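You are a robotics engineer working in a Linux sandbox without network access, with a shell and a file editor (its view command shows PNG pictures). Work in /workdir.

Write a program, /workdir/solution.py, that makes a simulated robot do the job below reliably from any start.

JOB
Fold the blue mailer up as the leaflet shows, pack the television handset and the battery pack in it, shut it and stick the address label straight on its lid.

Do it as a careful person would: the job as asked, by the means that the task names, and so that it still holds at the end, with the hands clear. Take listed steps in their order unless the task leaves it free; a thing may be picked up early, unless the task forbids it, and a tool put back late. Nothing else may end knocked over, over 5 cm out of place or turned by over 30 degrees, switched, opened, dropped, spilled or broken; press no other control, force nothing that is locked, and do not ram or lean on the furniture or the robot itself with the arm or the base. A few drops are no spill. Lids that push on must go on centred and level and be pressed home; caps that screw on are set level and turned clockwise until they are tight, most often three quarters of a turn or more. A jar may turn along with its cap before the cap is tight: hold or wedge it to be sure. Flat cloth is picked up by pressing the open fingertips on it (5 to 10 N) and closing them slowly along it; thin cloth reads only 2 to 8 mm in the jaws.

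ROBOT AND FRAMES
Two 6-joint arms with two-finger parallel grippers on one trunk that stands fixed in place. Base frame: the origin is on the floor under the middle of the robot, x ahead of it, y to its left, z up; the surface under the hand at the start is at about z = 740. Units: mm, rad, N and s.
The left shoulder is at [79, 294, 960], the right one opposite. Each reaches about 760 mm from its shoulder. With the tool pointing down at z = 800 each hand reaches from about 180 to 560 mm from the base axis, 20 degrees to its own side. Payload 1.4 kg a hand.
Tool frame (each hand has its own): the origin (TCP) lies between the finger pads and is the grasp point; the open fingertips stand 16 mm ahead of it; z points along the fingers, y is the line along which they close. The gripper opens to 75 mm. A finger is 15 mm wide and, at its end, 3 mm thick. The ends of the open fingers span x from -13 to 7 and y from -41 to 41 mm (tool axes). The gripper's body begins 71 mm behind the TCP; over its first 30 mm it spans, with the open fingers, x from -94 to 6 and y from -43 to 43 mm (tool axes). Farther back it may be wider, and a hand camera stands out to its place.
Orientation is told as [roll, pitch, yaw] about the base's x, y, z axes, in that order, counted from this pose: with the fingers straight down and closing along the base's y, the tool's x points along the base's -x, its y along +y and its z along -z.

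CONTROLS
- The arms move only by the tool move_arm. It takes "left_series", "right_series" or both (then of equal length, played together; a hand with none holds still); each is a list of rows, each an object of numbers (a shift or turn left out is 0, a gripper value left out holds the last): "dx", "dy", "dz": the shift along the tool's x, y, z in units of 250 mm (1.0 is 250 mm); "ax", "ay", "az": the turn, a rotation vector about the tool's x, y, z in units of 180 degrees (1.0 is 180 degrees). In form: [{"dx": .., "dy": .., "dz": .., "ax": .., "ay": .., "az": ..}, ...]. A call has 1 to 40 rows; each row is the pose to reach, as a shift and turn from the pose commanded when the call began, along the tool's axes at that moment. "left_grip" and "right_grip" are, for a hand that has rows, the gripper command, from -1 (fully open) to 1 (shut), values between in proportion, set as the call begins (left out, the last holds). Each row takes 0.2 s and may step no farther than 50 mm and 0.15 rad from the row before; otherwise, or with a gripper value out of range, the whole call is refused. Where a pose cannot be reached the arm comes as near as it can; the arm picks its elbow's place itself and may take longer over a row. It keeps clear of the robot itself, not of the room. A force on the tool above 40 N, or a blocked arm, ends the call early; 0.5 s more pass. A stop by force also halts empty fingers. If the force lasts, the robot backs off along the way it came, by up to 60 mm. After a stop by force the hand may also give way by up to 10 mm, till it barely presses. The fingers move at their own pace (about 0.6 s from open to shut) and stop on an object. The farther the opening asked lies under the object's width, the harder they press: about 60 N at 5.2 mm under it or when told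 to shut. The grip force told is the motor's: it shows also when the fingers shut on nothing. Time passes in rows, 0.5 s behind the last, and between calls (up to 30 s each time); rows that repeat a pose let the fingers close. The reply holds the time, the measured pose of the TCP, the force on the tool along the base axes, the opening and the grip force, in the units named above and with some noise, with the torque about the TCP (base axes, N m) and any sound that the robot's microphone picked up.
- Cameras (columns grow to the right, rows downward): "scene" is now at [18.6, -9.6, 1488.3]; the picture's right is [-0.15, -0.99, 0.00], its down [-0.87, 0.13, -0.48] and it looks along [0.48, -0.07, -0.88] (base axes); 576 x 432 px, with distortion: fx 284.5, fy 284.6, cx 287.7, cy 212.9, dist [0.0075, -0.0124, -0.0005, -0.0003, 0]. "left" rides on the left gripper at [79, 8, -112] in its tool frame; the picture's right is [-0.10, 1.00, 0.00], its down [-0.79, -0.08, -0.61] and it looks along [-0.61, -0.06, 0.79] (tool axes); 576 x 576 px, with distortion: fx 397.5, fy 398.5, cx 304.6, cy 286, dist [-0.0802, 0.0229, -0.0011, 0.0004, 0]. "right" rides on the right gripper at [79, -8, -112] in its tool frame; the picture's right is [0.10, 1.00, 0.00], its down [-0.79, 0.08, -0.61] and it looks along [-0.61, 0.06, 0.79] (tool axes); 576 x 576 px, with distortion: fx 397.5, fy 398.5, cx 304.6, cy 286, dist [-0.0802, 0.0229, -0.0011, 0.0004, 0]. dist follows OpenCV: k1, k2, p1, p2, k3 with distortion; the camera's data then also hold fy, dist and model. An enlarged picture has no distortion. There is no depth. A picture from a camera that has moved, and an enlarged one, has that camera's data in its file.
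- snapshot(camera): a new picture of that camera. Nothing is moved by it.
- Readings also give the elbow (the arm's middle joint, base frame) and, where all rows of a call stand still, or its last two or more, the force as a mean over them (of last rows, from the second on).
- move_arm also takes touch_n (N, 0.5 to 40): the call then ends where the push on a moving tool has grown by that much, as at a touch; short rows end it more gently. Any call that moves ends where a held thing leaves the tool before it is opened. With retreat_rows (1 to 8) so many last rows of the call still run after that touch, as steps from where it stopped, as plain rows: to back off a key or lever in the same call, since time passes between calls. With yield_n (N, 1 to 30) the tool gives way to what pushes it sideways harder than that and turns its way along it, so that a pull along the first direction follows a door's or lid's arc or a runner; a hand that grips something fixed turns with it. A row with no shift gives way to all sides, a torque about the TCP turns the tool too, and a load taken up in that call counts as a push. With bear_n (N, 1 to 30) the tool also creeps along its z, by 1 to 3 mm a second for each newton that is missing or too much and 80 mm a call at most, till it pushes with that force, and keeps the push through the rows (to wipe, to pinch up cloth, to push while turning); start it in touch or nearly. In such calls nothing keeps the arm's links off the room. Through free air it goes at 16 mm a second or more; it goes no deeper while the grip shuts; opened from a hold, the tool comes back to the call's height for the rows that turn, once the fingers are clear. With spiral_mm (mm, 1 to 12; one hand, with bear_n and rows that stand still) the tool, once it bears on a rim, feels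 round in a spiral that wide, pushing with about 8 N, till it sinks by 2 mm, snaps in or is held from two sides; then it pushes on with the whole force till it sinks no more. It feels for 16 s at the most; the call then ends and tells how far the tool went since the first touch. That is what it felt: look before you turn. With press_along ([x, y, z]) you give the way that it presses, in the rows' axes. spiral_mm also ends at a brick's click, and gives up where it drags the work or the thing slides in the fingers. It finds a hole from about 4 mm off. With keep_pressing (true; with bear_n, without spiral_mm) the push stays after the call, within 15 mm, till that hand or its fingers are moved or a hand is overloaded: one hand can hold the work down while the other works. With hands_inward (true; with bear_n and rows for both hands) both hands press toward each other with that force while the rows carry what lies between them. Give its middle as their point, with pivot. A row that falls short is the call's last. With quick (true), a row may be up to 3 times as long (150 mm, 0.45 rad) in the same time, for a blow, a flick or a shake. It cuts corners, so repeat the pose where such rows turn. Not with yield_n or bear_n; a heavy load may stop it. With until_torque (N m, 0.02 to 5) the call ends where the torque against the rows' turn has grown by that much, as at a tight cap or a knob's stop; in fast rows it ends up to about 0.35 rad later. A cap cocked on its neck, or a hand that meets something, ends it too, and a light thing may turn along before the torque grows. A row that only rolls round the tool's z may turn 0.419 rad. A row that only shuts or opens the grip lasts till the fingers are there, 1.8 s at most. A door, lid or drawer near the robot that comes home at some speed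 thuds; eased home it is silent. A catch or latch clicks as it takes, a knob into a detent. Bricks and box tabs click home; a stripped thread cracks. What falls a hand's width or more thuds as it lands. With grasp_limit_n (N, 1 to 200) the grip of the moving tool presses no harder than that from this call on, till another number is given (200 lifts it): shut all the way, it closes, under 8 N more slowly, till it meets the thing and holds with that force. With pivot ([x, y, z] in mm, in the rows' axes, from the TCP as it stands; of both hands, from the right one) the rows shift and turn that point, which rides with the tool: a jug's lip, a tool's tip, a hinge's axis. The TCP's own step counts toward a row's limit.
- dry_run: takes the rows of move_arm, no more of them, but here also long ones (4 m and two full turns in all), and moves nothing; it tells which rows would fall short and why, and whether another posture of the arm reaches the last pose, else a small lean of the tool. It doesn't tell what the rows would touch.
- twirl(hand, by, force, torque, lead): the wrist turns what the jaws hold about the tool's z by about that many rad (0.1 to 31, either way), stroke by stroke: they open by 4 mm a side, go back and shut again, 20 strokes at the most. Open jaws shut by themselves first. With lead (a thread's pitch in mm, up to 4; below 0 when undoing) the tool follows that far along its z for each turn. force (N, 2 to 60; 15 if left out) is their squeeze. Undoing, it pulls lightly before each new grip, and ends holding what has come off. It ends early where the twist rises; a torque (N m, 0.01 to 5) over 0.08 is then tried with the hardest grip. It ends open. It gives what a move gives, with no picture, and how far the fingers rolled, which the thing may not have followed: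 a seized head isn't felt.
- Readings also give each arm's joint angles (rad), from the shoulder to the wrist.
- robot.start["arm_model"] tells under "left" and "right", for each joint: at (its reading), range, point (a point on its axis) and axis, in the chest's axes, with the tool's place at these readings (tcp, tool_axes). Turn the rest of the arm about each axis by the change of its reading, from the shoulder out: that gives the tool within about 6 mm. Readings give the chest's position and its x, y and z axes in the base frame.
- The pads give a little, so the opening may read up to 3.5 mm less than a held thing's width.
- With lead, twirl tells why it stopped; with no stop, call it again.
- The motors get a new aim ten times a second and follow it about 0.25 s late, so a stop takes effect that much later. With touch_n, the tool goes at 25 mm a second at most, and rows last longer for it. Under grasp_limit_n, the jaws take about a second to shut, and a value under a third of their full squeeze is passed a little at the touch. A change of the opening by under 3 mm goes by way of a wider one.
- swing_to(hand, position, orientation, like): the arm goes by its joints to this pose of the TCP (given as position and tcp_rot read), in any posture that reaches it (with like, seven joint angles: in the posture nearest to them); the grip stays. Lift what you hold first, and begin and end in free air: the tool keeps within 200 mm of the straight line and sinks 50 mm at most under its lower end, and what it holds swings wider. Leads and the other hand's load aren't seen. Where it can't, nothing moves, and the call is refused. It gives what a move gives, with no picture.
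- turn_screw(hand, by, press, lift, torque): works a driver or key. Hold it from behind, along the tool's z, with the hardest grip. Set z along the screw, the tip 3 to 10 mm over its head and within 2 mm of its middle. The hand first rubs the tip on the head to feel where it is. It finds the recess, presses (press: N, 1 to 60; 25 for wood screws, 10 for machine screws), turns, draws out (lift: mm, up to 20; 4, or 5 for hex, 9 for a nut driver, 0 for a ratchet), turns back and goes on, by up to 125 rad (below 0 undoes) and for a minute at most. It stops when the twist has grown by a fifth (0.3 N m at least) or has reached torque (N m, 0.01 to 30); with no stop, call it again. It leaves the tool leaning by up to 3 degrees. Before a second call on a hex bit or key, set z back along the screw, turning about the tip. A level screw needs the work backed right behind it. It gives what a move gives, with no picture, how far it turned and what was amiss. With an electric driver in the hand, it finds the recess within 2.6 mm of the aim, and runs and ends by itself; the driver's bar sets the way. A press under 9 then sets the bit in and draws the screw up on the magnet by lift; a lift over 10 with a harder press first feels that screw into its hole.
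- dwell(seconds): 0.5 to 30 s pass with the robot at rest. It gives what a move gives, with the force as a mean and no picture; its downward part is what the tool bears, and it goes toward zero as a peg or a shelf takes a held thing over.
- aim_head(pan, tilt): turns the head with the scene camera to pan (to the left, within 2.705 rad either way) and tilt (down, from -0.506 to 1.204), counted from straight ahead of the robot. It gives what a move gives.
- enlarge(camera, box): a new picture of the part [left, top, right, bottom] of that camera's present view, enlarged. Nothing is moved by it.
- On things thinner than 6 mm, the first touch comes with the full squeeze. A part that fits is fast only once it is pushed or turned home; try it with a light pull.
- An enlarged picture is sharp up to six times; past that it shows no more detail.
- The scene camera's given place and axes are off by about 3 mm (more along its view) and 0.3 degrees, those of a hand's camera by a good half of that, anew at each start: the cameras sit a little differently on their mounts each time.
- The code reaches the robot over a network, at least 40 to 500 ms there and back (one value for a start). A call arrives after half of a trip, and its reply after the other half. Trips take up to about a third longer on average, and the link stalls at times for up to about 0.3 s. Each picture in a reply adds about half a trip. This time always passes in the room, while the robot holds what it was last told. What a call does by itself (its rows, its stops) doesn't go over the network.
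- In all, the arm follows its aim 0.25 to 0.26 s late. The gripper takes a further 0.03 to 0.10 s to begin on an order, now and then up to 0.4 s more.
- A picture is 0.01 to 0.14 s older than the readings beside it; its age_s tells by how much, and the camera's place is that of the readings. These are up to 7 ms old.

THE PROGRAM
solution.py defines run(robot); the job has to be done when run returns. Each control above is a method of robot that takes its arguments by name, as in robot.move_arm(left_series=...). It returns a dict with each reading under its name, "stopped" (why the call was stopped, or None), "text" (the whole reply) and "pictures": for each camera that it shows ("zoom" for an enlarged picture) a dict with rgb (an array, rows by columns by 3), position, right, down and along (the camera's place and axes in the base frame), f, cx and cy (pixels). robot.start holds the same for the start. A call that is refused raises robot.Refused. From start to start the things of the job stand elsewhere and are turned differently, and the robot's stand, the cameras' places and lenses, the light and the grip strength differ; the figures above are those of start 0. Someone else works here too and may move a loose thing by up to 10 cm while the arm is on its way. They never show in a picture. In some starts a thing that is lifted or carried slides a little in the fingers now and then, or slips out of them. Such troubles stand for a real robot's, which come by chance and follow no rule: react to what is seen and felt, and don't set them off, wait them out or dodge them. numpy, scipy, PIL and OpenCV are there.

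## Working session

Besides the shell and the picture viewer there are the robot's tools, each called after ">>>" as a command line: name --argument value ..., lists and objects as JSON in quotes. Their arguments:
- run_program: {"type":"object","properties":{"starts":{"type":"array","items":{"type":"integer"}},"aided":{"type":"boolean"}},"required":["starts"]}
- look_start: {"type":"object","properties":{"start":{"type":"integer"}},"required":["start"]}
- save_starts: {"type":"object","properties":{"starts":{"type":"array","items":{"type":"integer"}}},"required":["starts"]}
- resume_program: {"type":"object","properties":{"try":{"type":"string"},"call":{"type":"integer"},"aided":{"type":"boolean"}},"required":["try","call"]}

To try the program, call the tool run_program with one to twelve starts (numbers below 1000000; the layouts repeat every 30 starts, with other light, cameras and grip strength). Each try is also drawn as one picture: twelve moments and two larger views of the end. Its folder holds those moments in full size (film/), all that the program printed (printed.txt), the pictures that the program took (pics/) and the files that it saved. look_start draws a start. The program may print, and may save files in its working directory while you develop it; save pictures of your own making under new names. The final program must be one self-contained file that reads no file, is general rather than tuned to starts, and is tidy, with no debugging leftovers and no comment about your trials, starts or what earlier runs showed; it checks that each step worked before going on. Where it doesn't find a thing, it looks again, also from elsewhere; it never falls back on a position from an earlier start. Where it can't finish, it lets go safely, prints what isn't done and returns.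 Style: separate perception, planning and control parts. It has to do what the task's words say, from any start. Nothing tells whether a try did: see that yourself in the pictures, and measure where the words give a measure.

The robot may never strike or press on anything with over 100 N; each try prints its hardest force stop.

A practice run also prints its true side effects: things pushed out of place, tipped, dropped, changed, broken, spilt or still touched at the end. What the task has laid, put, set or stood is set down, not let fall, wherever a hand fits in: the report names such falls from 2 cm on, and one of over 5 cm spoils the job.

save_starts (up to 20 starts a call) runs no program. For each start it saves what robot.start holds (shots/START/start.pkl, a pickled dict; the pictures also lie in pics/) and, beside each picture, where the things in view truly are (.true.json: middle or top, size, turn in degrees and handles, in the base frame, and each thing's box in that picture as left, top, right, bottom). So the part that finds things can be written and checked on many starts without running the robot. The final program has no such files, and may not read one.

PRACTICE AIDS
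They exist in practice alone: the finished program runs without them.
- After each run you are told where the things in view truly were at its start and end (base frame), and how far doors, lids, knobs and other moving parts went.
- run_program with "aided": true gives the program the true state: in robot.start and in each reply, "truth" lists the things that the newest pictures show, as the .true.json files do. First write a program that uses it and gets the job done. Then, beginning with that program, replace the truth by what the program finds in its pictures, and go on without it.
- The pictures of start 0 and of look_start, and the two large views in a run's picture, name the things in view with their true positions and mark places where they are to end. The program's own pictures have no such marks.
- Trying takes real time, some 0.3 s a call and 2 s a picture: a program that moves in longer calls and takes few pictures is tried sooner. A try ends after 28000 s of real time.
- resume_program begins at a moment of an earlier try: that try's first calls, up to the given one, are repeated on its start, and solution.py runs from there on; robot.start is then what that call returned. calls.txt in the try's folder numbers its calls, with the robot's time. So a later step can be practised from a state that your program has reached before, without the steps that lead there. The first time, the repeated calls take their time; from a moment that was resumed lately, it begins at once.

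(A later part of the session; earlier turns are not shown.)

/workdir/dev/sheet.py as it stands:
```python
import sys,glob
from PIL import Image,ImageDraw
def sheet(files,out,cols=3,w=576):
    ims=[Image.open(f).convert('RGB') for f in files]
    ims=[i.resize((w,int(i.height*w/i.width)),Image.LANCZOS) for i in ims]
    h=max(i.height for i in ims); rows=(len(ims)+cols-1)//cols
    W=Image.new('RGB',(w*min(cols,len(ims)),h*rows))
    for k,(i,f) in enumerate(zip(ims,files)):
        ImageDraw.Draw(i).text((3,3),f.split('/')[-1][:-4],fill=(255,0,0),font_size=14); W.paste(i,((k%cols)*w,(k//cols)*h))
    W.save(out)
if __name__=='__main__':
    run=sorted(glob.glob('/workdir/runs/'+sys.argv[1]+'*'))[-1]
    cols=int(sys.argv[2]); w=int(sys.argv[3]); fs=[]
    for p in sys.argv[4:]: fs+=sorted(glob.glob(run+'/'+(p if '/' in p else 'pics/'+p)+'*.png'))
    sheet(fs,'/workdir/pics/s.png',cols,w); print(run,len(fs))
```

```bash
cd /workdir && cat dev/h.py dev/sim.py dev/clear.py /tmp/c1.py /tmp/t4.py /tmp/k.py
```

```text
import glob
open('/tmp/all.py','w').write(''.join(open(f).read() for f in sorted(glob.glob('/workdir/src/*.py'))))
for f_ in ['/tmp/all.py','/workdir/dev/dev.py','/workdir/dev/sim.py','/workdir/dev/aided.py']: exec(compile(open(f_).read(),f_,'exec'))
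from PIL import Image,ImageDraw
DEV['echo']=True
ITEMS=[('television handset',(136,42,18),Place(380,380,30),.11,(30,30,30)),('battery pack',(60,45,16),Place(520,360,10),.08,(230,200,30))]
def film(sim,calls=None,n=12,eye=(-250,-420,330),at=(0,20,50),cols=4,size=(380,300),f=560,out='/workdir/pics/s.png',place=None,times=None):
    F=[x for x in sim.frames if calls is None or calls[0]<=x[1]<=calls[1]]; P=place or sim.place()[0]; ims=[]
    for i in (np.linspace(0,len(F)-1,n).round().astype(int) if times is None else [np.argmin([abs(x[0]-t) for x in F]) for t in times]):
        im=Image.fromarray(sim.draw(P.world(eye),P.world(at),size,f,F[i][2])); ImageDraw.Draw(im).text((3,3),f'[{F[i][1]}] {F[i][0]:.1f}',fill=(200,0,0),font_size=14); ims.append(np.array(im))
    while len(ims)%cols: ims.append(ims[0]*0)
    Image.fromarray(np.vstack([np.hstack(ims[k:k+cols]) for k in range(0,len(ims),cols)])).save(out)
class Eyes:
    def __init__(s,body): pass
def keep(sim,j,name):
    pickle.dump((sim.save(),{s:(tuple(h.told[:4]),vars(h.told.way),h.sag) for s,h in j.hands.items()}),open(f'/tmp/state_{name}.pkl','wb'))
def back(sim,j,name):
    st,H=pickle.load(open(f'/tmp/state_{name}.pkl','rb')); sim.load(st); r=sim.reply()
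    for s,h in j.hands.items(): h.read(r); h.told=Row(*H[s][0],Way(**H[s][1])); h.sag=H[s][2]
    j.look()
exec(open('/workdir/dev/clear.py').read())
DEV['quiet']=('park','aided_look','reach','bear')
class Kin(Sim):
    """no physics: the arms stand where they are told, less the push"""
    def run(s,T,path):
        for h in s.arms:
            if path and h in path: s.qc[h]=path[h][-1]
            s.d.qpos[s.jq[h]]=s.qc[h] if not hasattr(s,'job') else s.goal.get(h,s.qc[h])
        mujoco.mj_kinematics(s.m,s.d)
def kin(place,angles,items=()):
    sim=Kin(place,items); j=Job(sim); sim.job=j; sim.goal={}; rows0=j.body._rows
    def rows(ways):
        r=rows0(ways)
        for s in r: sim.goal[HAND_NAME[s]]=r[s][-1].goal
        return r
    j.body._rows=rows; j.park(gaps={1:0,-1:0}); sim.set_angles(angles); j.look(); return sim,j
Kin.__name__='Sim'
def scan(tag,angles,f,places):
    """plan a step without physics at several places; print the worst margins"""
    global log
    old=log; out=[]
    for P in places:
        near={}
        def log(*a):
            if str(a[0]).strip()=='NEAR':
                for k,v in a[1].items():
                    if v[0]<near.get(k,(99,))[0]: near[k]=v
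        try: sim,j=kin(Place(*P),angles); f(j); r=''
        except Setback as e: r=str(e)[4:]
        out.append(f"{P}: {r} "+' '.join(f'{k}={v[0]}'+(' '+v[2] if len(v)>2 else '') for k,v in near.items()))
    log=old; print(tag,' | '.join(out))
"""My own rough physics model (from measurements) with the robot's call interface."""
import mujoco, pickle, time
from copy import deepcopy
from scipy.spatial import ConvexHull
def nm(k): return k if isinstance(k,str) else k[0].replace(' ','_')+('R' if k[1]>0 else 'L')
TRUTHNAME={'front':'front wall','back':'back wall','lid':'lid','flap':'tuck flap'}
for s_,w_ in((1,'right'),(-1,'left')):
    for k_,t_ in(('front ear','front ear'),('back ear','back ear'),('wing','lid wing'),('outer','outer wall'),('top','wall top'),('inner','inner wall')): TRUTHNAME[k_,s_]=w_+' '+t_
def S(a,k=1e-3): return ' '.join(f'{x*k:.6g}' for x in np.ravel(a))
def QU(R): return S(np.roll(Rotation.from_matrix(R).as_quat(),1),1)
def finger_pieces(s):
    L=[(16,-6,8,3),(0,-19.5,8,6),(-15,-32,8,8),(-36,-50,9,15),(-58,-90,10,22)]
    return [np.array([(x,s*y,z) for z,a,b,t in L[i:i+2] for x in(a,b) for y in(0,t)],float) for i in range(4)]
def cyl(c0,c1,r,n=12):
    c0,c1=np.array(c0,float),np.array(c1,float); z=unit(c1-c0); x=unit(np.cross(z,[.3,.5,.81])); y=np.cross(z,x)
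    return np.array([c+r*(x*cos(a)+y*sin(a)) for c in(c0,c1) for a in np.arange(n)*360/n])
def box(lo,hi): return np.array([(x,y,z) for x in(lo[0],hi[0]) for y in(lo[1],hi[1]) for z in(lo[2],hi[2])],float)
def hand_pieces(side):
    return {'body':box((-94,-43,-90),(6,43,-60)),'motor':cyl((-44,0,-88),(-44,0,-170),35),'stick':cyl((0,0,-105),(85,-8*side,-125),7,6),
            'cam':(box((-21,-21,-25),(21,21,2))@turn(V,-37.6).T+(79,-8*side,-112))}
class Refused(Exception): pass
class Sim:
    Refused=Refused
    def __init__(s,place,items=(),feeder=None,mu=(1.0,0.5,0.4),seed=0,kk=1.0,neg=140):
        st=pickle.load(open('/workdir/shots/7/start.pkl','rb')); s.model=st['arm_model']; s.shapes=[]; meshes=[]
        def geom(name,body,P,col,cls,mass=None):
            meshes.append(f'<mesh name="{name}" vertex="{S(P)}" inertia="convex"/>'); s.shapes.append((name,body,P,col))
            return f'<geom name="{name}" type="mesh" mesh="{name}" class="{cls}" '+(f'mass="{mass}"' if mass else '')+'/>'
        s.arms={h:Arm(s.model[h],vec(0,0,960)) for h in('left','right')}; X=''; act=''; excl=''
        for side in SIDES:
            h=HAND_NAME[side]; A=s.arms[h]; close=''
            for j in range(6):
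                X+=f'<body name="{h}{j}" gravcomp="1"><joint name="{h}{j}" pos="{S(A.points[j])}" axis="{S(A.axes[j],1)}" ref="{A.home[j]}" range="{A.low[j]} {A.high[j]}" armature="{.032 if j<3 else .002}" damping="{5 if j<3 else 1.2}" frictionloss="{[.35,1.05,.95,.07,.07,.07][j]}" solimpfriction=".99 .999 .001" solreffriction=".004 1"/>'
                X+=f'<inertial pos="{S((A.points[j]+A.points[min(j+1,5)])/2)}" mass="{[.3,1.4,1,.45,.4,.3][j]}" diaginertia=".001 .001 .001"/>'; close+='</body>'
                act+=f'<position joint="{h}{j}" kp="{80 if j<3 else 10}"/>'
                if j in(1,2): X+=geom(f'{h}_link{j}',f'{h}{j}',cyl(A.points[j],A.points[j+1],34),(225,225,225),h)
                if j==3:
                    X+=geom(f'{h}_wrist',f'{h}{j}',cyl(A.points[3]-A.axes[3]*35,A.points[3]+A.axes[3]*35,34),(70,70,70),h)
                    X+=geom(f'{h}_wrist2',f'{h}{j}',cyl(A.tcp+A.tool@(-44,0,-166)+A.axes[4]*-96,A.tcp+A.tool@(-44,0,-166)+A.axes[4]*30,31),(70,70,70),h)
            X+=f'<body name="{h}tool" pos="{S(A.tcp)}" quat="{QU(A.tool)}" gravcomp="1">'
            for n,P in hand_pieces(side).items(): X+=geom(f'{h}_{n}',h+'tool',P,(90,90,90),h,.08)
            for f in(1,-1):
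                X+=f'<body name="{h}f{f}" gravcomp="1"><joint name="{h}f{f}" type="slide" axis="0 {f} 0" range="0 .0375" solreflimit=".004 1" solimplimit=".99 .999 .001" armature=".3" damping="60"/>'
                for i,P in enumerate(finger_pieces(f)): X+=geom(f'{h}_f{"+" if f>0 else "-"}{i}',f'{h}f{f}',P,(140,120,110),h,.01)
                X+='</body>'; act+=f'<position joint="{h}f{f}" kp="23000" forcerange="-60 60"/>'
            X+='</body>'+close
        def slab(out,panel,name):
            P=out.copy()
            lines=[PANELS[k] for k in PANELS if PANELS[k].parent==name]+([panel] if panel.parent else [])
            for L in lines:
                n=np.cross(L.axis,UP); d=(P-L.hinge)@n; sg=np.sign(d.mean())
                P+=np.where(np.abs(d)<.5,sg*1.15,0)[:,None]*n
            return np.vstack([P+UP*1.1,P-UP*1.1])
        def body(k):
            p=PANELS[k]; n=nm(k); o=''
            area=abs(np.cross(p.outline,np.roll(p.outline,-1,0))[:,2].sum())/2; m=area*.5e-6
            if p.parent is None:
                o+=f'<body name="base" pos="{S(place.origin)}" quat="{QU(place.axes)}"><freejoint name="box"/>'
                parts=[((-89.5,-52.9),(89.5,52.9))]+[((min(a*93,a*97.2),-52.9),(max(a*93,a*97.2),52.9)) for a in(1,-1)]
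                for i,(lo,hi) in enumerate(parts): o+=geom(f'base{i}','base',box((*lo,0),(*hi,2.2)),(60,110,190),'card',m if i==0 else 1e-4)
            else:
                d=(p.outline-p.hinge)@np.cross(p.axis,UP); on=p.outline[np.abs(d)<.5]@p.axis; K=kk*.25*(on.max()-on.min())/108
                o+=f'<body name="{n}"><joint name="{n}" pos="{S(p.hinge)}" axis="{S(p.axis,1)}" range="{np.radians(-neg)} {np.radians(140)}" stiffness="{K}" damping="{K*.03}" frictionloss="{K*.017}" armature="2e-5" solreflimit=".004 1" solimplimit=".97 .99 .001"/>'
                o+=geom(n,n,slab(p.outline,p,k),(60,110,190),'card',m)
                if k[0]=='inner':
                    for a in(1,-1): o+=geom(f'{n}tab{a}',n,np.array([(k[1]*u,a*v,w) for u,v in((224,17),(227.3,19.5),(227.3,36.5),(224,39)) for w in(0,2.2)]),(220,220,240),'card',1e-5)
            return o+''.join(body(c) for c in PANELS if PANELS[c].parent==k)+'</body>'
        X+=body('base'); s.items=items
        for name,size,pl,mass,col in items:
            n=name.split()[0]; X+=f'<body name="{n}" pos="{S(pl.origin+UP*size[2]/2)}" quat="{QU(pl.axes)}"><freejoint/>'+geom(n,n,box(-np.array(size)/2,np.array(size)/2),col,'item',mass)+'</body>'
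        X+=geom('plate','world',box((-100,-450,800),(150,450,848)),(50,50,55),'plate')
        if feeder: X+=geom('feeder','world',feeder.world(box((-60,-60,0),(60,60,75))),(40,40,50),'item')
        s.shapes.append(('table','world',box((150,-550,730),(800,550,740)),(130,150,135)))
        xml=f'''<mujoco><compiler angle="radian" autolimits="true"/><option timestep=".002" integrator="implicitfast" cone="elliptic" impratio="10"><flag multiccd="enable"/></option>
<default><geom solref=".004 1" solimp=".97 .995 .001" condim="3"/>
<default class="left"><geom contype="1" conaffinity="14" friction="{mu[0]}" priority="2"/></default><default class="right"><geom contype="2" conaffinity="13" friction="{mu[0]}" priority="2"/></default>
<default class="card"><geom contype="4" conaffinity="7" friction="{mu[2]}"/></default><default class="item"><geom contype="4" conaffinity="7" friction=".6" priority="1"/></default><default class="plate"><geom contype="8" conaffinity="0"/></default></default>
<asset>{''.join(meshes)}</asset><worldbody><geom name="table" type="plane" pos="0 0 .74" size="2 2 1" contype="4" conaffinity="7" friction="{mu[1]}" priority="1"/>{X}</worldbody>
<equality>{''.join(f'<joint joint1="{h}f1" joint2="{h}f-1" solref=".004 1" solimp=".99 .999 .001"/>' for h in s.arms)}</equality>
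<contact><exclude body1="leftf1" body2="leftf-1"/>{''.join(f'<exclude body1="{nm(("outer",a))}" body2="{nm(("inner",a))}"/>' for a in SIDES)}</contact><actuator>{act}</actuator></mujoco>'''
        s.m=mujoco.MjModel.from_xml_string(xml); s.d=mujoco.MjData(s.m); m=s.m
        s.jq={h:np.array([m.joint(f'{h}{j}').qposadr[0] for j in range(6)]) for h in s.arms}; s.ja={'right':np.arange(6),'left':np.arange(8,14)}
        s.keys=[k for k in PANELS if k!='base']; s.hq=np.array([m.joint(nm(k)).qposadr[0] for k in s.keys])
        s.qc={h:A.home.copy() for h,A in s.arms.items()}; s.cmd={h:A.pose(A.home) for h,A in s.arms.items()}; s.g={h:.0375 for h in s.arms}; s.gc=dict(s.g)
        for h in s.arms:
            for f in(1,-1): s.d.qpos[m.joint(f'{h}f{f}').qposadr[0]]=.0375
        s.frames=[]; s.seen={}; s.n=0; s.rec=False; s.verbose=True; s.run(0.1,None); s.start=dict(s.reply(),arm_model=s.model)
    def save(s): return deepcopy((s.d.qpos.copy(),s.d.qvel.copy(),s.m.qpos_spring.copy(),s.qc,s.cmd,s.g,s.gc,s.m.actuator_forcerange.copy()))
    def load(s,x):
        q,v,r,s.qc,s.cmd,s.g,s.gc,fr=deepcopy(x); s.d.qpos[:]=q; s.d.qvel[:]=v; s.m.qpos_spring[s.hq]=r[s.hq]; s.m.actuator_forcerange[:]=fr; mujoco.mj_forward(s.m,s.d)
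    def set_angles(s,A):
        for k,a in A.items(): i=s.hq[s.keys.index(k)]; s.d.qpos[i]=s.m.qpos_spring[i]=np.radians(a)
    def run(s,T,path):
        m,d=s.m,s.d; f=np.zeros(6)
        for i in range(int(round(T/.02))):
            for h in s.arms:
                if path and h in path:
                    Q=path[h]; t=np.clip((i*.02-.15)/.2,0,len(Q)-1); k=min(int(t),len(Q)-2); s.qc[h]=Q[k]+(Q[k+1]-Q[k])*(t-k)
                d.ctrl[s.ja[h]]=s.qc[h]; s.gc[h]+=np.clip(s.g[h]-s.gc[h],-.0013,.0013); d.ctrl[s.ja[h][-1]+1:s.ja[h][-1]+3]=s.gc[h]
            mujoco.mj_step(m,d,10)
            q=d.qpos[s.hq]; r=m.qpos_spring[s.hq]; y=np.radians(12)
            sg=np.sign(q); aq=np.abs(q); ar=r*sg; on=(aq>y)&(aq-ar>y)
            ar=np.where(on,np.maximum(ar,.55*(aq-y)),ar); ar=np.where(on&(.68*(aq-y)>ar),ar+(.68*(aq-y)-ar)*.02/5,ar); m.qpos_spring[s.hq]=np.where(on,ar*sg,r)
            if i%3==0:
                for c in range(d.ncon):
                    a,b=m.geom(d.contact.geom1[c]).name,m.geom(d.contact.geom2[c]).name
                    if b.startswith(('left','right')) and not a.startswith(('left','right')): a,b=b,a
                    if a.startswith(('left','right')):
                        mujoco.mj_contactForce(m,d,c,f); s.seen[a,b]=max(s.seen.get((a,b),0),np.linalg.norm(f[:3]))
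            if s.rec and i%10==0: s.frames.append((d.time,s.n,d.qpos.copy()))
    def place(s):
        b=s.d.body('base'); R=b.xmat.reshape(3,3); return Place(*(b.xpos[:2]*1000),np.degrees(np.arctan2(R[1,0],R[0,0]))),np.degrees(np.arccos(min(1,R[2,2])))
    def angles(s): return dict(zip(s.keys,np.degrees(s.d.qpos[s.hq])))
    def reply(s):
        pl,tilt=s.place(); r={'t':round(s.d.time,1),'stopped':None,'text':'','pictures':{},'chest position':[0,0,960.]}
        r['truth']=[{'name':'blue mailer','centre':[pl.x,pl.y,741],'yaw':pl.yaw,'tilt':round(tilt)}]+[{'name':'blue mailer '+TRUTHNAME[k],'now':a} for k,a in s.angles().items()]
        for name,*_ in s.items:
            b=s.d.body(name.split()[0]); R=b.xmat.reshape(3,3); r['truth'].append({'name':name,'centre':(b.xpos*1000).round(1).tolist(),'yaw':np.degrees(np.arctan2(R[1,0],R[0,0])),'tilt':round(np.degrees(np.arccos(min(1,R[2,2]))))})
        for h,A in s.arms.items():
            q=s.d.qpos[s.jq[h]]; p,R=A.pose(q); w=-np.linalg.solve(A.jacobian(q,np.zeros(3)).T,(s.qc[h]-q)*np.r_[[8e4]*3,[1e4]*3])
            r.update({h+'_position':p,h+'_tcp_rot':Rotation.from_matrix(R@TOOL_DOWN).as_euler('xyz'),h+'_joint angles':np.insert(q,2,0),h+'_wrist_force':w[:3],h+'_torque':w[3:]/1000,
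                      h+'_finger_gap':sum(s.d.joint(f'{h}f{f}').qpos[0] for f in(1,-1))*1000,h+'_grasp_force':abs(s.d.actuator_force[s.ja[h][-1]+1])})
        return r
    def move_arm(s,left_series=None,right_series=None,left_grip=None,right_grip=None,grasp_limit_n=None,**k):
        path={}; s.n+=1
        for h,rows,g in(('left',left_series,left_grip),('right',right_series,right_grip)):
            if not rows: continue
            p0,R0=s.cmd[h]; Q=[s.qc[h]]; prev=(p0,R0); assert len(rows)<=40
            for r in rows:
                p=p0+R0@vec(*(r.get(a,0) for a in('dx','dy','dz')))*250; R=R0@rotation(vec(*(r.get(a,0) for a in('ax','ay','az')))*np.pi)
                assert np.linalg.norm(p-prev[0])<=50 and np.linalg.norm(rotvec(R@prev[1].T))<=.15; prev=(p,R)
                q,e=s.arms[h].solve(p,R,Q[-1]); Q.append(q)
                if e>1: print('SIM falls short',h,p.round(),round(e,1))
            s.cmd[h]=prev; path[h]=Q; n=len(rows)
            if g is not None: s.g[h]=(1-g)/2*.0375-(.0026 if g==1 else 0)
            if grasp_limit_n: a=s.ja[h][-1]+1; s.m.actuator_forcerange[a:a+2]=(-min(60,grasp_limit_n),60)
        s.run(n*.2+.7,path); return s.reply()
    def dwell(s,seconds): s.n+=1; s.run(seconds,None); return s.reply()
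    def snapshot(s,camera): return {'truth':s.reply()['truth'],'pictures':{},'text':'','stopped':None}
    def contacts(s):
        o={}
        for (a,b),f in s.seen.items():
            if f>.3 and not(a[:5]==b[:5]): o.setdefault(a.replace('left_','L.').replace('right_','R.'),[]).append(f'{b}:{f:.0f}')
        s.seen={}; return ' '.join(f'{a}>{",".join(v)}' for a,v in sorted(o.items()))
    def draw(s,eye,at,size=(400,300),f=520,qpos=None):
        d=s.d
        if qpos is not None: d=mujoco.MjData(s.m); d.qpos[:]=qpos; mujoco.mj_kinematics(s.m,d)
        eye=np.array(eye,float); z=unit(at-eye); x=unit(np.cross(z,UP)); C=np.array([x,np.cross(z,x),z]); Wd,H=size
        im=np.full((H,Wd,3),245,np.uint8); Z=np.zeros((H,Wd)); ID=np.zeros((H,Wd),np.int32); gx,gy=np.meshgrid((np.arange(Wd)-Wd/2)/f,(np.arange(H)-H/2)/f); fid=0
        for name,body,P,col in s.shapes:
            if name=='plate' or 'link1' in name: continue
            b=d.body(body); Pw=P@b.xmat.reshape(3,3).T+b.xpos*1000; Pc=(Pw-eye)@C.T
            if Pc[:,2].min()<20 and name!='table': continue
            hull=ConvexHull(Pc); eqs=np.unique(hull.equations.round(4),axis=0)
            for e in eqs:
                if e[3]<=0: continue
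                on=Pc[np.abs(Pc@e[:3]+e[3])<.15]
                if len(on)<3: continue
                mask=np.zeros((H,Wd),np.uint8)
                if name=='table':
                    if abs((e[:3]@C)[2])<.9: continue
                    mask[:]=1
                else: cv2.fillConvexPoly(mask,cv2.convexHull((on[:,:2]/on[:,2:]*f+(Wd/2,H/2)).round().astype(np.int32)),1)
                yy,xx=np.nonzero(mask); inv=np.clip(-(gx[yy,xx]*e[0]+gy[yy,xx]*e[1]+e[2])/e[3],0 if name=='table' else 1/on[:,2].max(),1 if name=='table' else 1/on[:,2].min()); k=inv>Z[yy,xx]; yy,xx=yy[k],xx[k]
                Z[yy,xx]=inv[k]; im[yy,xx]=np.array(col)*(.65+.35*((e[:3]@C)@unit(vec(-.3,-.4,.85)))); fid+=1; ID[yy,xx]=fid if name[:4] not in('left','righ') else hash(name)%9999+1000
        im[(ID!=np.roll(ID,1,0))|(ID!=np.roll(ID,1,1))]//=2
        return im
"""clearances of a hand pose in my model (design aid)"""
def pose_sim(sim,place,angles):
    sim.d.qpos[sim.hq]=np.radians([angles.get(k,0) for k in sim.keys]); a=sim.m.joint('box').qposadr[0]
    sim.d.qpos[a:a+3]=place.origin/1000; sim.d.qpos[a+3:a+7]=np.roll(Rotation.from_matrix(place.axes).as_quat(),1)
def put(sim,side,way,gap=0,q0=None):
    h=HAND_NAME[side]; A=sim.arms[h]; q,e=A.solve(way.tcp,way.axes,A.home if q0 is None else q0)
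    if e>1:
        q=A.home
        H=Way(*A.pose(q),at=np.zeros(3))
        for s_ in(.25,.5,.75,1): w=H.toward(way,s_); q,e=A.solve(w.tcp,w.axes,q)
    sim.d.qpos[sim.jq[h]]=q
    for f in(1,-1): sim.d.qpos[sim.m.joint(f'{h}f{f}').qposadr[0]]=gap/2000
    return q,e,np.degrees(np.minimum(q-A.low,A.high-q))
def gaps_of(sim,side,skip=(),other=True,lim=40):
    m,d=sim.m,sim.d; mujoco.mj_kinematics(m,d); h=HAND_NAME[side]; out={}
    if not hasattr(sim,'gn'): sim.gn=[m.geom(i).name for i in range(m.ngeom)]
    for i,a in enumerate(sim.gn):
        if not a.startswith(h) or 'link1' in a: continue
        for k,b in enumerate(sim.gn):
            if b.startswith(h) or ('tab' in b and b!='table') or 'link1' in b or (not other and b.startswith(('left','right'))): continue
            pa=a.split('_')[1]
            if any(pa.replace('+','').replace('-','') in s[0].split(',') and b.startswith(s[1]) for s in skip): continue
            if b!='table' and np.linalg.norm(d.geom_xpos[i]-d.geom_xpos[k])>m.geom_rbound[i]+m.geom_rbound[k]+lim/1000: continue
            x=mujoco.mj_geomDistance(m,d,i,k,lim/1000,None)*1000
            if x<lim-.1: key=(pa.replace('+','').replace('-',''),b); out[key]=min(out.get(key,99),x)
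    return out
def report(sim,side,way,gap=0,skip=(),n=5,tag='',other=True):
    q,e,mar=put(sim,side,way,gap); g=gaps_of(sim,side,skip,other)
    print(tag,HAND_NAME[side][0],'REACH %.0f'%e if e>1 else '','jm%d=%.0f'%(mar.argmin()+1,mar.min()),' '.join(f'{a}>{b}:{x:.0f}' for (a,b),x in sorted(g.items(),key=lambda t:t[1])[:n]))
def search(sim,side,fway,grid,gap=0,skip=(),n=5,other=False,soft={'f0':8,'f1':5,'f2':2}):
    import itertools; res=[]
    for p in itertools.product(*grid):
        q,e,mar=put(sim,side,fway(*p),gap)
        if e>1 or mar.min()<6: continue
        g={k:x+soft.get(k[0],0) for k,x in gaps_of(sim,side,skip,other).items()}; k=min(g,key=g.get) if g else None
        res.append((round(g[k]) if g else 40,p,k,round(mar.min())))
    res.sort(key=lambda r:-r[0]); print('  ',len(res),'ok;',' | '.join(f'{p} {c} {k and k[0]+">"+k[1]} jm{jm}' for c,p,k,jm in res[:n])); return res
def sweep(sim,P,states,skipL=(),skipR=(),gapL=0,gapR=0,tag=''):
    """states: list of (label, angles, leftway, rightway) -> worst margins, following the joints continuously"""
    q={LEFT:None,RIGHT:None}; worst={}
    def note(k,x,lab):
        if x<worst.get(k,(1e9,))[0]: worst[k]=(x,lab)
    for lab,A,wl,wr in states:
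        pose_sim(sim,P,A); bl={}
        for s,w,gp in((LEFT,wl,gapL),(RIGHT,wr,gapR)):
            if w is None: put(sim,s,Job.parking(s)); continue
            arm=sim.arms[HAND_NAME[s]]; q[s],e,_=put(sim,s,w,gp,q[s]); n=HAND_NAME[s][0].upper()
            c=q[s]+arm.jacobian(q[s],w.at)[:3].T@w.force/STIFFNESS; mar=np.degrees(np.minimum(c-arm.low,arm.high-c))
            note(n+'j',mar.min()-e,f'{lab}:j{mar.argmin()+1}'); note(n+'T',trunk_gap(*arm.pose(c)),lab); bl[s]=balls(arm,c)
        if len(bl)==2: x,k=arms_gap(bl[LEFT],bl[RIGHT]); note('AA',x,f'{lab}:{k}')
        for s,w,sk in((LEFT,wl,skipL),(RIGHT,wr,skipR)):
            if w is None: continue
            for k,x in gaps_of(sim,s,sk).items():
                if x!=0: note(HAND_NAME[s][0].upper()+'c',x,f'{lab}:{k[0]}>{k[1]}')
    print(tag,' '.join(f'{k}={x:.0f}({lab})' for k,(x,lab) in sorted(worst.items()) if x<40))
    return worst
exec(open('/workdir/dev/h.py').read())
P=WORK_PLACE; sim=Sim(P,[])
for side in SIDES:
  for wall,leans in(('front',(0,8)),('back',(15,25,35,45))):
    for lean in leans:
        A={'front':85,'back':83,'lid':-34,('wing',RIGHT):21}
        if wall=='back': A['front ear',side]=85
        if side==LEFT: A['front ear',RIGHT]=A['back ear',RIGHT]=85
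        m=Mailer(P,A); H=m.way((-side*135,0,CARD),tool(-side*U-.4*V,22,side*U),(0,0,-10)); st=[]
        for a in((14,) if wall=='front' else (-13,0))+(30,60,90,120,150):
            w=on_ear(m,wall,side,a,lean); st.append((str(a),{**A,(wall+' ear',side):a},*((w,H) if side==LEFT else (H,w))))
        sk=[('f0,f1,f2',wall+'_ear'+('R' if side>0 else 'L'))]; hs=[('f0,f1,f2',x) for x in('outer','table','top','inner')]
        sweep(sim,P,st,*((sk,hs) if side==LEFT else (hs,sk)),2,2,tag=f'{side} {wall} {lean} z={(P.axes.T@w.axes[:,2]).round(2)}')
exec(open('/workdir/dev/h.py').read())
DEV['quiet']+=('lift_off',)
sim=Sim(Place(412,70,-90),[]); j=Job(sim); j.park(gaps={1:0,-1:0}); sim.rec=True
sim.set_angles({'back':84,'lid':-35,('wing',RIGHT):22}); sim.run(.5,None); j.look()
j.fold_front_wall(); j.withdraw(); j.look(); keep(sim,j,'front')
for s in SIDES: j.fold_ears(s,('front','back')); j.look()
keep(sim,j,'ears')
for s in SIDES: j.roll_side_wall(s); j.withdraw(); j.look()
exec(open('/workdir/dev/h.py').read())
X=lambda *xs:[(x,70,-90) for x in xs]
scan('wing',{},lambda j:j.open_wing(),X(285,305,325,345))
scan('lid',{('wing',RIGHT):22},lambda j:j.raise_lid(),X(275,290,305,320,335,350))
scan('back',{'back':45,'lid':0,('wing',RIGHT):22},lambda j:j.fold_back_wall(),X(325,340,355,370,385,400,415))
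scan('front',{'back':84,'lid':-34,'front':18},lambda j:j.fold_front_wall(),X(385,400,415,430,445,460))
for s in SIDES:
  scan(f'ears{s}',{'back':84,'lid':-34,'front':86},lambda j:j.fold_ears(s,('front','back')),X(370,385,400,415,430,445,460))
  scan(f'roll{s}',{'back':84,'lid':-34,'front':86},lambda j:j.roll_side_wall(s),X(370,385,400,415,430,445,460))
```

```bash
cd /workdir && cat src/b_perception.py src/b_things.py; ls runs | tail -8; ls pics | head -50
```

```text
# ======================================================================================
# Perception: pictures, the flat blank and the calibration of the hands against it
# ======================================================================================

CARD_TINT = 0.75            # log(blue / red) of the card, over that of the table


class Picture:
    """A picture with its camera's lens and place, and its colours measured against the table's."""

    def __init__(self, data):
        self.rgb = cv2.GaussianBlur(data["rgb"].astype(np.float32), (0, 0), 0.7)
        self.position = vec(*data["position"])
        self.axes = Rotation.from_matrix(
            np.column_stack([data["right"], data["down"], data["along"]])).as_matrix()
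        self.focal = vec(data["f"], data.get("fy", data["f"]))
        self.centre = vec(data["cx"], data["cy"])
        self.distortion = data.get("dist", np.zeros(5))
        self.size = vec(*self.rgb.shape[1::-1])
        self.reading = None
        red, green, blue = np.log(self.rgb + 6).transpose(2, 0, 1)
        layers = np.dstack([blue - red, 2 * green - red - blue, self.rgb.sum(2)])
        table = self._table_colour(layers)
        self.blue = (layers[..., 0] - table[0]) / CARD_TINT
        self.green = layers[..., 1] - table[1]
        self.light = layers[..., 2] / table[2]

    def _table_colour(self, layers):
        """The colour that the greener of the plain pixels on the table top have."""
        x, y = np.mgrid[270:640:4.0, -560:460:4.0]
        seen = self.sample(layers, self.project(np.stack([x, y, x * 0 + TABLE], -1))).reshape(-1, 3)
        plain = seen[(np.abs(seen[:, 0]) < 0.3) & (seen[:, 2] > 150) & (seen[:, 1] > 0.05)]
        if len(plain) < 30:
            return vec(0, 0.14, np.percentile(layers[..., 2], 80))
        return np.median(plain[plain[:, 1] >= np.percentile(plain[:, 1], 25)], 0)

    def moved(self, change):
        """The same picture with its camera shifted and turned (mm, rad)."""
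        other = copy(self)
        other.position = self.position + change[:3]
        other.axes = rotation(change[3:]) @ self.axes
        return other

    def project(self, points):
        local = (points - self.position) @ self.axes
        flat = np.clip(local[..., :2] / np.maximum(local[..., 2:], 1), -1.3, 1.3)
        k1, k2, p1, p2, k3 = self.distortion
        x, y = flat[..., 0], flat[..., 1]
        r2 = x * x + y * y
        gain = 1 + r2 * (k1 + r2 * (k2 + r2 * k3))
        bent = np.stack([x * gain + 2 * p1 * x * y + p2 * (r2 + 2 * x * x),
                         y * gain + 2 * p2 * x * y + p1 * (r2 + 2 * y * y)], -1)
        return bent * self.focal + self.centre

    def sample(self, layer, pixels):
        """A layer's values at pixels; not a number outside the picture."""
        pixels = pixels.astype(np.float32)
        return cv2.remap(layer, pixels[..., 0], pixels[..., 1], cv2.INTER_LINEAR,
                         borderMode=cv2.BORDER_CONSTANT, borderValue=np.nan)


class TopView:
    """A picture laid out on a level plane: rows run along x and columns along y."""

    def __init__(self, picture, height, cell, low=(100, -680), high=(860, 680)):
        self.low, self.cell = vec(*low), cell
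        x, y = np.meshgrid(np.arange(low[0], high[0], cell), np.arange(low[1], high[1], cell),
                           indexing="ij")
        self.points = np.stack([x, y, np.full(x.shape, TABLE + height)], -1)
        pixels = picture.project(self.points)
        self.blue, self.green, self.light = (
            picture.sample(layer, pixels) for layer in (picture.blue, picture.green, picture.light))
        self.card = self.blue > 0.5
        self.table = (np.abs(self.blue) < 0.2) & (self.green > -0.08) & (self.light > 0.5)


def blank_mask(yaw, cell, radius):
    """The flat blank turned by a yaw, on a square grid round the middle of its base."""
    mask = np.zeros((2 * radius + 1,) * 2, np.uint8)
    for panel in PANELS.values():
        corners = (panel.outline @ turn(UP, yaw).T)[:, 1::-1] / cell + radius
        cv2.fillPoly(mask, [np.round(corners * 16).astype(np.int32)], 1, shift=4)
    return mask


def match_blank(picture, near=None):
    """A coarse place of the flat blank, anywhere or near a given one; None if there is none."""
    cell, radius = 5.0, 62
    view = TopView(picture, CARD, cell)
    evidence = np.pad(view.card.astype(np.float32) - view.table, radius)
    allowed = np.ones(view.card.shape, bool)
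    yaws = np.arange(-180, 180, 3.0)
    if near:
        allowed = np.linalg.norm(view.points - near.origin, axis=-1) < 70
        yaws = near.yaw + np.arange(-12, 13, 3.0)
    best, place = 0.0, None
    for yaw in yaws:
        mask = blank_mask(yaw, cell, radius).astype(np.float32)
        template = 3 * mask - 2 * cv2.dilate(mask, np.ones((7, 7)))
        score = cv2.matchTemplate(evidence, template, cv2.TM_CCORR) * allowed / mask.sum()
        if score.max() > best:
            best, place = score.max(), Place(*view.points.reshape(-1, 3)[score.argmax(), :2], yaw)
    return place if best > (0.15 if near else 0.6) else None


def _rim():
    """Points along the flat blank's outer edge, and the directions away from the card."""
    mask = cv2.morphologyEx(blank_mask(0, 1.0, 300), cv2.MORPH_CLOSE, np.ones((7, 7)))
    points, normals = [], []
    for panel in PANELS.values():
        for a, b in zip(panel.outline, np.roll(panel.outline, -1, 0)):
            count = int(np.linalg.norm(b - a) / 6)
            normal = np.cross(unit(b - a), UP)
            for point in (a + (b - a) * (i + 0.5) / count for i in range(count)):
                u, v = (point + 5 * normal)[:2].round().astype(int) + 300
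                at_tab = abs(point[0]) > 224 and 15 < abs(point[1]) < 41
                at_notch = abs(point[0]) < 12 and point[1] < 0
                if not (mask[u, v] or at_tab or at_notch):
                    points.append(point)
                    normals.append(normal)
    return np.array(points), np.array(normals)


RIM_POINTS, RIM_NORMALS = _rim()


def find_rim(picture, place, reach):
    """Where the picture steps from card to table, across the rim and within `reach` px of it."""
    points = place.world(RIM_POINTS)
    pixels = picture.project(points)
    normals = unit(picture.project(place.world(RIM_POINTS + RIM_NORMALS)) - pixels + 1e-9)
    steps = np.arange(-reach - 4, reach + 4.1, 0.5)
    lines = pixels[:, None] + steps[:, None] * normals[:, None]
    blue, light = picture.sample(picture.blue, lines), picture.sample(picture.light, lines)
    valid = (blue[:, :-16] > 0.6) & (blue[:, 16:] < 0.35) & (light[:, 16:] > 0.55)
    fall = np.where(valid, blue[:, 6:-10] - blue[:, 10:-6], 0)
    found = fall.max(1) > 0.2
    near_peak = np.abs(np.arange(fall.shape[1]) - fall.argmax(1)[:, None]) <= 3
    weights = (np.maximum(fall, 0) * near_peak)[found]
    shifts = weights @ steps[8:-8] / weights.sum(1)
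    return points[found], pixels[found] + shifts[:, None] * normals[found], normals[found]


def fit_blank(picture, place):
    """The place of the flat blank, refined from a coarse one; None if it does not fit."""
    for reach in (14, 7, 3):
        points, targets, normals = find_rim(picture, place, reach)
        if len(points) < 60:
            return None
        local = place.local(points)
        fit = least_squares(
            lambda p: ((picture.project(Place(*p).world(local)) - targets) * normals).sum(1),
            vec(place.x, place.y, place.yaw), loss="soft_l1", f_scale=1.0)
        place = Place(*fit.x)
    return place


Sighting = namedtuple("Sighting", "place position axes spread")


def sight_blank(picture, guess):
    """The camera's pose against the flat blank, as if that lay exactly at the guess."""
    coarse = match_blank(picture, guess)
    if coarse is None:
        return None
    twist = np.radians(guess.yaw - coarse.yaw) * UP
    change = np.r_[guess.world(coarse.local(picture.position)) - picture.position, twist]
    scale = vec(1, 1, 1, 0.004, 0.004, 0.004)

    def misfit(trial):
        off = ((picture.moved(trial).project(points) - targets) * normals).sum(1)
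        return np.r_[off, trial / scale / 40]

    for reach in (30, 18, 10, 5, 3):
        points, targets, normals = find_rim(picture.moved(change), guess, reach)
        if len(points) < 30:
            return None
        fit = least_squares(misfit, change, loss="soft_l1" if reach > 10 else "cauchy",
                            f_scale=max(0.7, reach / 8), x_scale=scale)
        change = fit.x
    if np.median(np.abs(fit.fun)) > 0.8:
        return None
    seen = picture.moved(change)
    return Sighting(guess, seen.position, seen.axes, 2 * np.linalg.inv(fit.jac.T @ fit.jac))


class Calibration:
    """How far the joints and the cameras' mounts are off, from sightings of the flat blank."""
    SCENE = 0
    MOUNT = {SCENE: slice(0, 6), RIGHT: slice(6, 12), LEFT: slice(12, 18)}
    JOINTS = {RIGHT: slice(18, 24), LEFT: slice(24, 30)}
    PRIOR = np.r_[2.5, 2.5, 4, [0.004] * 3, [1.2, 1.2, 1.8, 0.002, 0.002, 0.002] * 2,
                  [0.015, 0.015, 0.015, 0.06, 0.06, 0.06] * 2]
    NOISE = {SCENE: vec(0.3, 0.3, 0.3, 3e-4, 3e-4, 3e-4),
             RIGHT: vec(1, 1, 1, 0.005, 0.005, 0.005), LEFT: vec(1, 1, 1, 0.005, 0.005, 0.005)}

    def __init__(self, hands, pictures):
        self.hands = hands
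        self.mounts = {}
        for side, hand in hands.items():
            picture = Picture(pictures[hand.name])
            self.mounts[side] = (hand.read_axes.T @ (picture.position - hand.read_tcp),
                                 hand.read_axes.T @ picture.axes)
        self.values = np.zeros(30)
        self.places = []
        self.sightings = []

    def reading(self, camera, picture):
        """What the robot says of a camera's pose: the pose itself, or its arm's joints."""
        if camera == self.SCENE:
            return picture.position, picture.axes
        (shift, mount), hand = self.mounts[camera], self.hands[camera]
        axes = picture.axes @ mount.T
        return hand.arm.solve(picture.position - axes @ shift, axes, hand.joints)[0]

    def pose(self, camera, reading, values):
        if camera == self.SCENE:
            position, axes = reading
        else:
            tcp, tool_axes = self.hands[camera].arm.pose(reading + values[self.JOINTS[camera]])
            shift, mount = self.mounts[camera]
            position, axes = tcp + tool_axes @ shift, tool_axes @ mount
        error = values[self.MOUNT[camera]]
        return position + axes @ error[:3], axes @ rotation(error[3:])

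    def picture(self, camera, data):
        """A picture with its camera's pose corrected."""
        picture = Picture(data)
        picture.reading = self.reading(camera, picture)
        picture.position, picture.axes = self.pose(camera, picture.reading, self.values)
        return picture

    def learn(self, place, pictures):
        """Take in pictures of the blank lying near one place; tell how many each camera gave."""
        counts = dict.fromkeys(self.MOUNT, 0)
        for camera, picture in pictures:
            sighting = sight_blank(picture, place)
            if sighting:
                spread = sighting.spread + np.diag(self.NOISE[camera] ** 2)
                whiten = np.linalg.inv(np.linalg.cholesky(spread))
                self.sightings.append((len(self.places), camera, picture.reading, sighting, whiten))
                counts[camera] += 1
        self.places.append(vec(place.x, place.y, place.yaw))
        fit = least_squares(self._misfit, np.r_[self.values, np.ravel(self.places)],
                            loss="soft_l1", f_scale=2.0,
                            x_scale=np.r_[self.PRIOR, np.ones(3 * len(self.places))])
        self.values, self.places = fit.x[:30], list(fit.x[30:].reshape(-1, 3))
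        for side, hand in self.hands.items():
            hand.recalibrate(self.values[self.JOINTS[side]])
        log("calibration", counts, np.degrees(self.values[18:]), self.values[:18] / self.PRIOR[:18], "rms", np.sqrt((fit.fun[:-30 - 3 * len(self.places)].reshape(-1, 6) ** 2).mean(1)), self.places)  # DEV
        return counts

    def _misfit(self, unknowns):
        values, places, rows = unknowns[:30], unknowns[30:].reshape(-1, 3), []
        for index, camera, reading, seen, whiten in self.sightings:
            place = Place(*places[index])
            position, axes = self.pose(camera, reading, values)
            back = seen.place.axes @ place.axes.T
            rows.append(whiten @ np.r_[seen.place.world(place.local(position)) - seen.position,
                                       rotvec(back @ axes @ seen.axes.T)])
        return np.r_[np.ravel(rows), values / self.PRIOR, np.ravel(places - self.places) / 30]


# ======================================================================================
# Perception: the loose things
# ======================================================================================

Thing = namedtuple("Thing", "name length width bottom top")
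HANDSET = Thing("television handset", 136, 42, 0, 17)
BATTERY = Thing("battery pack", 60, 45, 0, 16)
LABEL = Thing("address label", 85, 62, 75, 75)
FEEDER = Thing("label feeder", 122, 122, 0, 75)


def corners(thing, margin=0.0):
    """A thing's corners in its own frame, whose x runs along its length."""
    x, y = thing.length / 2 + margin, thing.width / 2 + margin
    return np.array([(a * x, b * y, z) for z in (thing.top, thing.bottom)
                     for a, b in ((1, 1), (-1, 1), (-1, -1), (1, -1))], float)


def feeder_of(label):
    """The feeder's place from that of the label, whose x points to its free end."""
    return Place(*label.world(-40 * U)[:2], label.yaw)


def ramp(values, zero, one):
    return np.clip((values - zero) / (one - zero), 0, 1)


def outline_layer(picture, thing):
    """For each pixel, from 0 to 1, how far it may belong to the thing."""
    if thing is LABEL:
        return (ramp(picture.light - 2.5 * picture.green, 1.3, 1.55)
                * ramp(np.abs(picture.blue), 0.55, 0.35))
    foreign = [ramp(picture.green, -0.04, -0.11), ramp(picture.light, 0.6, 0.35),
               ramp(picture.blue, -0.25, -0.6)]
    return np.max(foreign, 0) * ramp(picture.blue, 0.45, 0.25)


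def looks_like(picture, thing, place):
    """Whether the print and the surroundings at a place are those of the thing."""
    def share(mask, margin=-3.0, shift=0.0):
        face = place.world(corners(thing, margin)[:4] + shift * U)
        total, area = cover(mask.astype(np.float32), picture.project(face))
        return total / max(area, 1)

    if thing is BATTERY:
        return share((picture.green > 0.3) & (picture.blue < -0.6)) > 0.5
    if thing is HANDSET:
        red = (picture.green < -0.3) & (picture.blue < -0.3)
        keys = picture.light > 1.2 * cv2.blur(picture.light, (15, 15))
        return 0.002 < share(red) < 0.1 and share(keys) > 0.03
    dark = (picture.light < 0.8) & (picture.blue < 0.5)
    return 0.02 < share(picture.light < 1.15) < 0.5 and share(dark, 20) - share(dark) / 3 > 0.3


def cover(layer, polygon):
    """The sum of a layer over a convex polygon, and the polygon's area."""
    low = np.clip(np.floor(polygon.min(0)).astype(int) - 1, 0, None)
    patch = layer[low[1]:max(int(polygon[:, 1].max()) + 3, 0),
                  low[0]:max(int(polygon[:, 0].max()) + 3, 0)]
    if patch.size == 0:
        return 0.0, 0.0
    fine = np.zeros(np.array(patch.shape) * 4, np.uint8)
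    hull = cv2.convexHull(np.round(((polygon - low) * 4 + 1.5) * 16).astype(np.int32))
    cv2.fillConvexPoly(fine, hull, 255, shift=4)
    mask = cv2.resize(fine, patch.shape[::-1], interpolation=cv2.INTER_AREA) / 255
    return (mask * patch).sum(), mask.sum()


def climb(score, start, steps, rounds=5):
    """Maximise a score by trying steps along each unknown, halving them round by round."""
    best, value = np.array(start, float), score(start)
    for size in 0.5 ** np.arange(rounds):
        for _ in range(8):
            before = value
            for move in np.vstack([steps, -steps]) * size:
                trial = score(best + move)
                if trial > value:
                    best, value = best + move, trial
            if value == before:
                break
    return best, value


def find_thing(picture, thing, near=None):
    """Where a thing lies (its yaw is that of its length, up to a half turn), or None."""
    layer = outline_layer(picture, thing)
    scale = picture.focal[0] / np.linalg.norm(picture.position - vec(400, 0, TABLE))
    layer = np.maximum(layer, _small_holes(layer, (50 * scale) ** 2))

    def score(p):
        total, area = cover(layer, picture.project(Place(*p).world(corners(thing))))
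        return total - area / 2

    for guess in _candidates(picture, thing, layer, near):
        place = Place(*climb(score, guess, np.diag([4.0, 4.0, 4.0]))[0])
        outline = picture.project(place.world(corners(thing)))
        total, area = cover(layer, outline)
        wide_total, wide_area = cover(layer, picture.project(place.world(corners(thing, 10))))
        whole = (outline > 0).all() and (outline < picture.size).all() and total > 0.82 * area
        alone = wide_total - total < 0.4 * (wide_area - area)
        if DEV.get("v"): print("   cand", thing.name, guess, whole, round(total / max(area, 1), 2), round((wide_total - total) / max(wide_area - area, 1), 2), looks_like(picture, thing, place))  # DEV
        if whole and alone and looks_like(picture, thing, place):
            return replace(place, yaw=180 + wrap(place.yaw, 180))
    return None


def _small_holes(layer, largest):
    labels, _ = ndimage.label(layer < 0.5)
    holes = (np.bincount(labels.ravel()) < largest)[labels] & (labels > 0)
    return cv2.dilate(holes.astype(np.float32), np.ones((3, 3)))


def _candidates(picture, thing, layer, near):
    """The few places where a patch of about the thing's shape stands out best."""
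    cell, radius = 4.0, 24
    view = TopView(picture, thing.top, cell)
    layer = np.nan_to_num(picture.sample(layer, picture.project(view.points)), nan=0.6)
    layer = np.pad(layer, radius, constant_values=0.6)
    grid = np.stack(np.mgrid[-radius:radius + 1, -radius:radius + 1], -1) * cell
    yaws, scores = np.arange(0, 180, 10.0), []
    for yaw in yaws:
        beyond = (np.abs(grid @ turn(UP, yaw)[:2, :2]) - corners(thing)[0, :2]).max(-1)
        inner, ring = beyond < 0, (beyond > 8) & (beyond < 24)
        template = (inner / inner.sum() - ring / ring.sum()).astype(np.float32)
        scores.append(cv2.matchTemplate(layer, template, cv2.TM_CCORR))
    best, turns = np.max(scores, 0), yaws[np.argmax(scores, 0)]
    if near:
        best[np.linalg.norm(view.points - near.origin, axis=-1) > 170] = 0
    best[view.points[..., 0] > (620 if thing is LABEL else 780)] = 0
    for _ in range(6):
        index = np.unravel_index(best.argmax(), best.shape)
        if best[index] < 0.45:
            return
        yield vec(*view.points[index][:2], turns[index])
        best[np.linalg.norm(view.points - view.points[index], axis=-1) < 50] = 0
035_start15
036_start15
037_start15
038_start19
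039_start19
040_start19
041_start19
042_start19
rect.png
s.png
sheet0.png
sheet1.png
```

```bash
cd /workdir && ls runs/037_start15 runs/037_start15/pics | head -80; ls start0 start0/pics; ls runs | head -40
```

```text
runs/037_start15:
calls.txt
ck_back.pkl
ck_lid.pkl
data.pkl
film
film.png
log.txt
pics
printed.txt
solution.py

runs/037_start15/pics:
091_zoom.json
091_zoom.png
092_zoom.json
092_zoom.png
093_right.json
093_right.png
095_left.json
095_left.png
105_zoom.json
105_zoom.png
106_zoom.json
106_zoom.png
107_right.json
107_right.png
108_left.json
108_left.png
126_zoom.json
126_zoom.png
127_zoom.json
127_zoom.png
128_right.json
128_right.png
129_left.json
129_left.png
start0:
pics

start0/pics:
000_left.json
000_left.png
000_right.json
000_right.png
000_scene.json
000_scene.png
002_start0
003_start0
004_start7
005_start7
006_start2
007_start2
008_start2
008_start7
009_start7
010_start7
011_start7
012_start7
013_start7
014_start7
015_start7
016_start7
017_start7
018_start7
019_start7
020_start7
021_start0
021_start1
021_start11
021_start16
021_start17
021_start18
021_start4
021_start5
021_start8
021_start9
022_start9
023_start15
024_start15
025_start15
026_start15
027_start15
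028_start15
029_start15
030_start15
031_start15
```

View /workdir/start0/pics/000_scene.png

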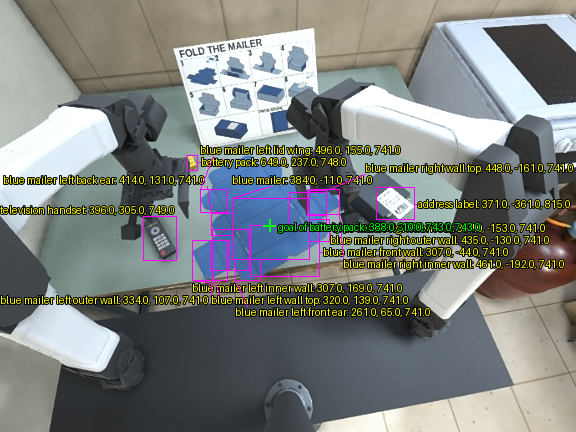

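```bash
cd /workdir && python3 dev/sheet.py 037 2 600 '12*.png'
```

```text
Traceback (most recent call last):
  File "/workdir/dev/sheet.py", line 15, in <module>
    sheet(fs,'/workdir/pics/s.png',cols,w); print(run,len(fs))
    ~~~~~^^^^^^^^^^^^^^^^^^^^^^^^^^^^^^^^^
  File "/workdir/dev/sheet.py", line 6, in sheet
    h=max(i.height for i in ims); rows=(len(ims)+cols-1)//cols
ValueError: max() iterable argument is empty
```

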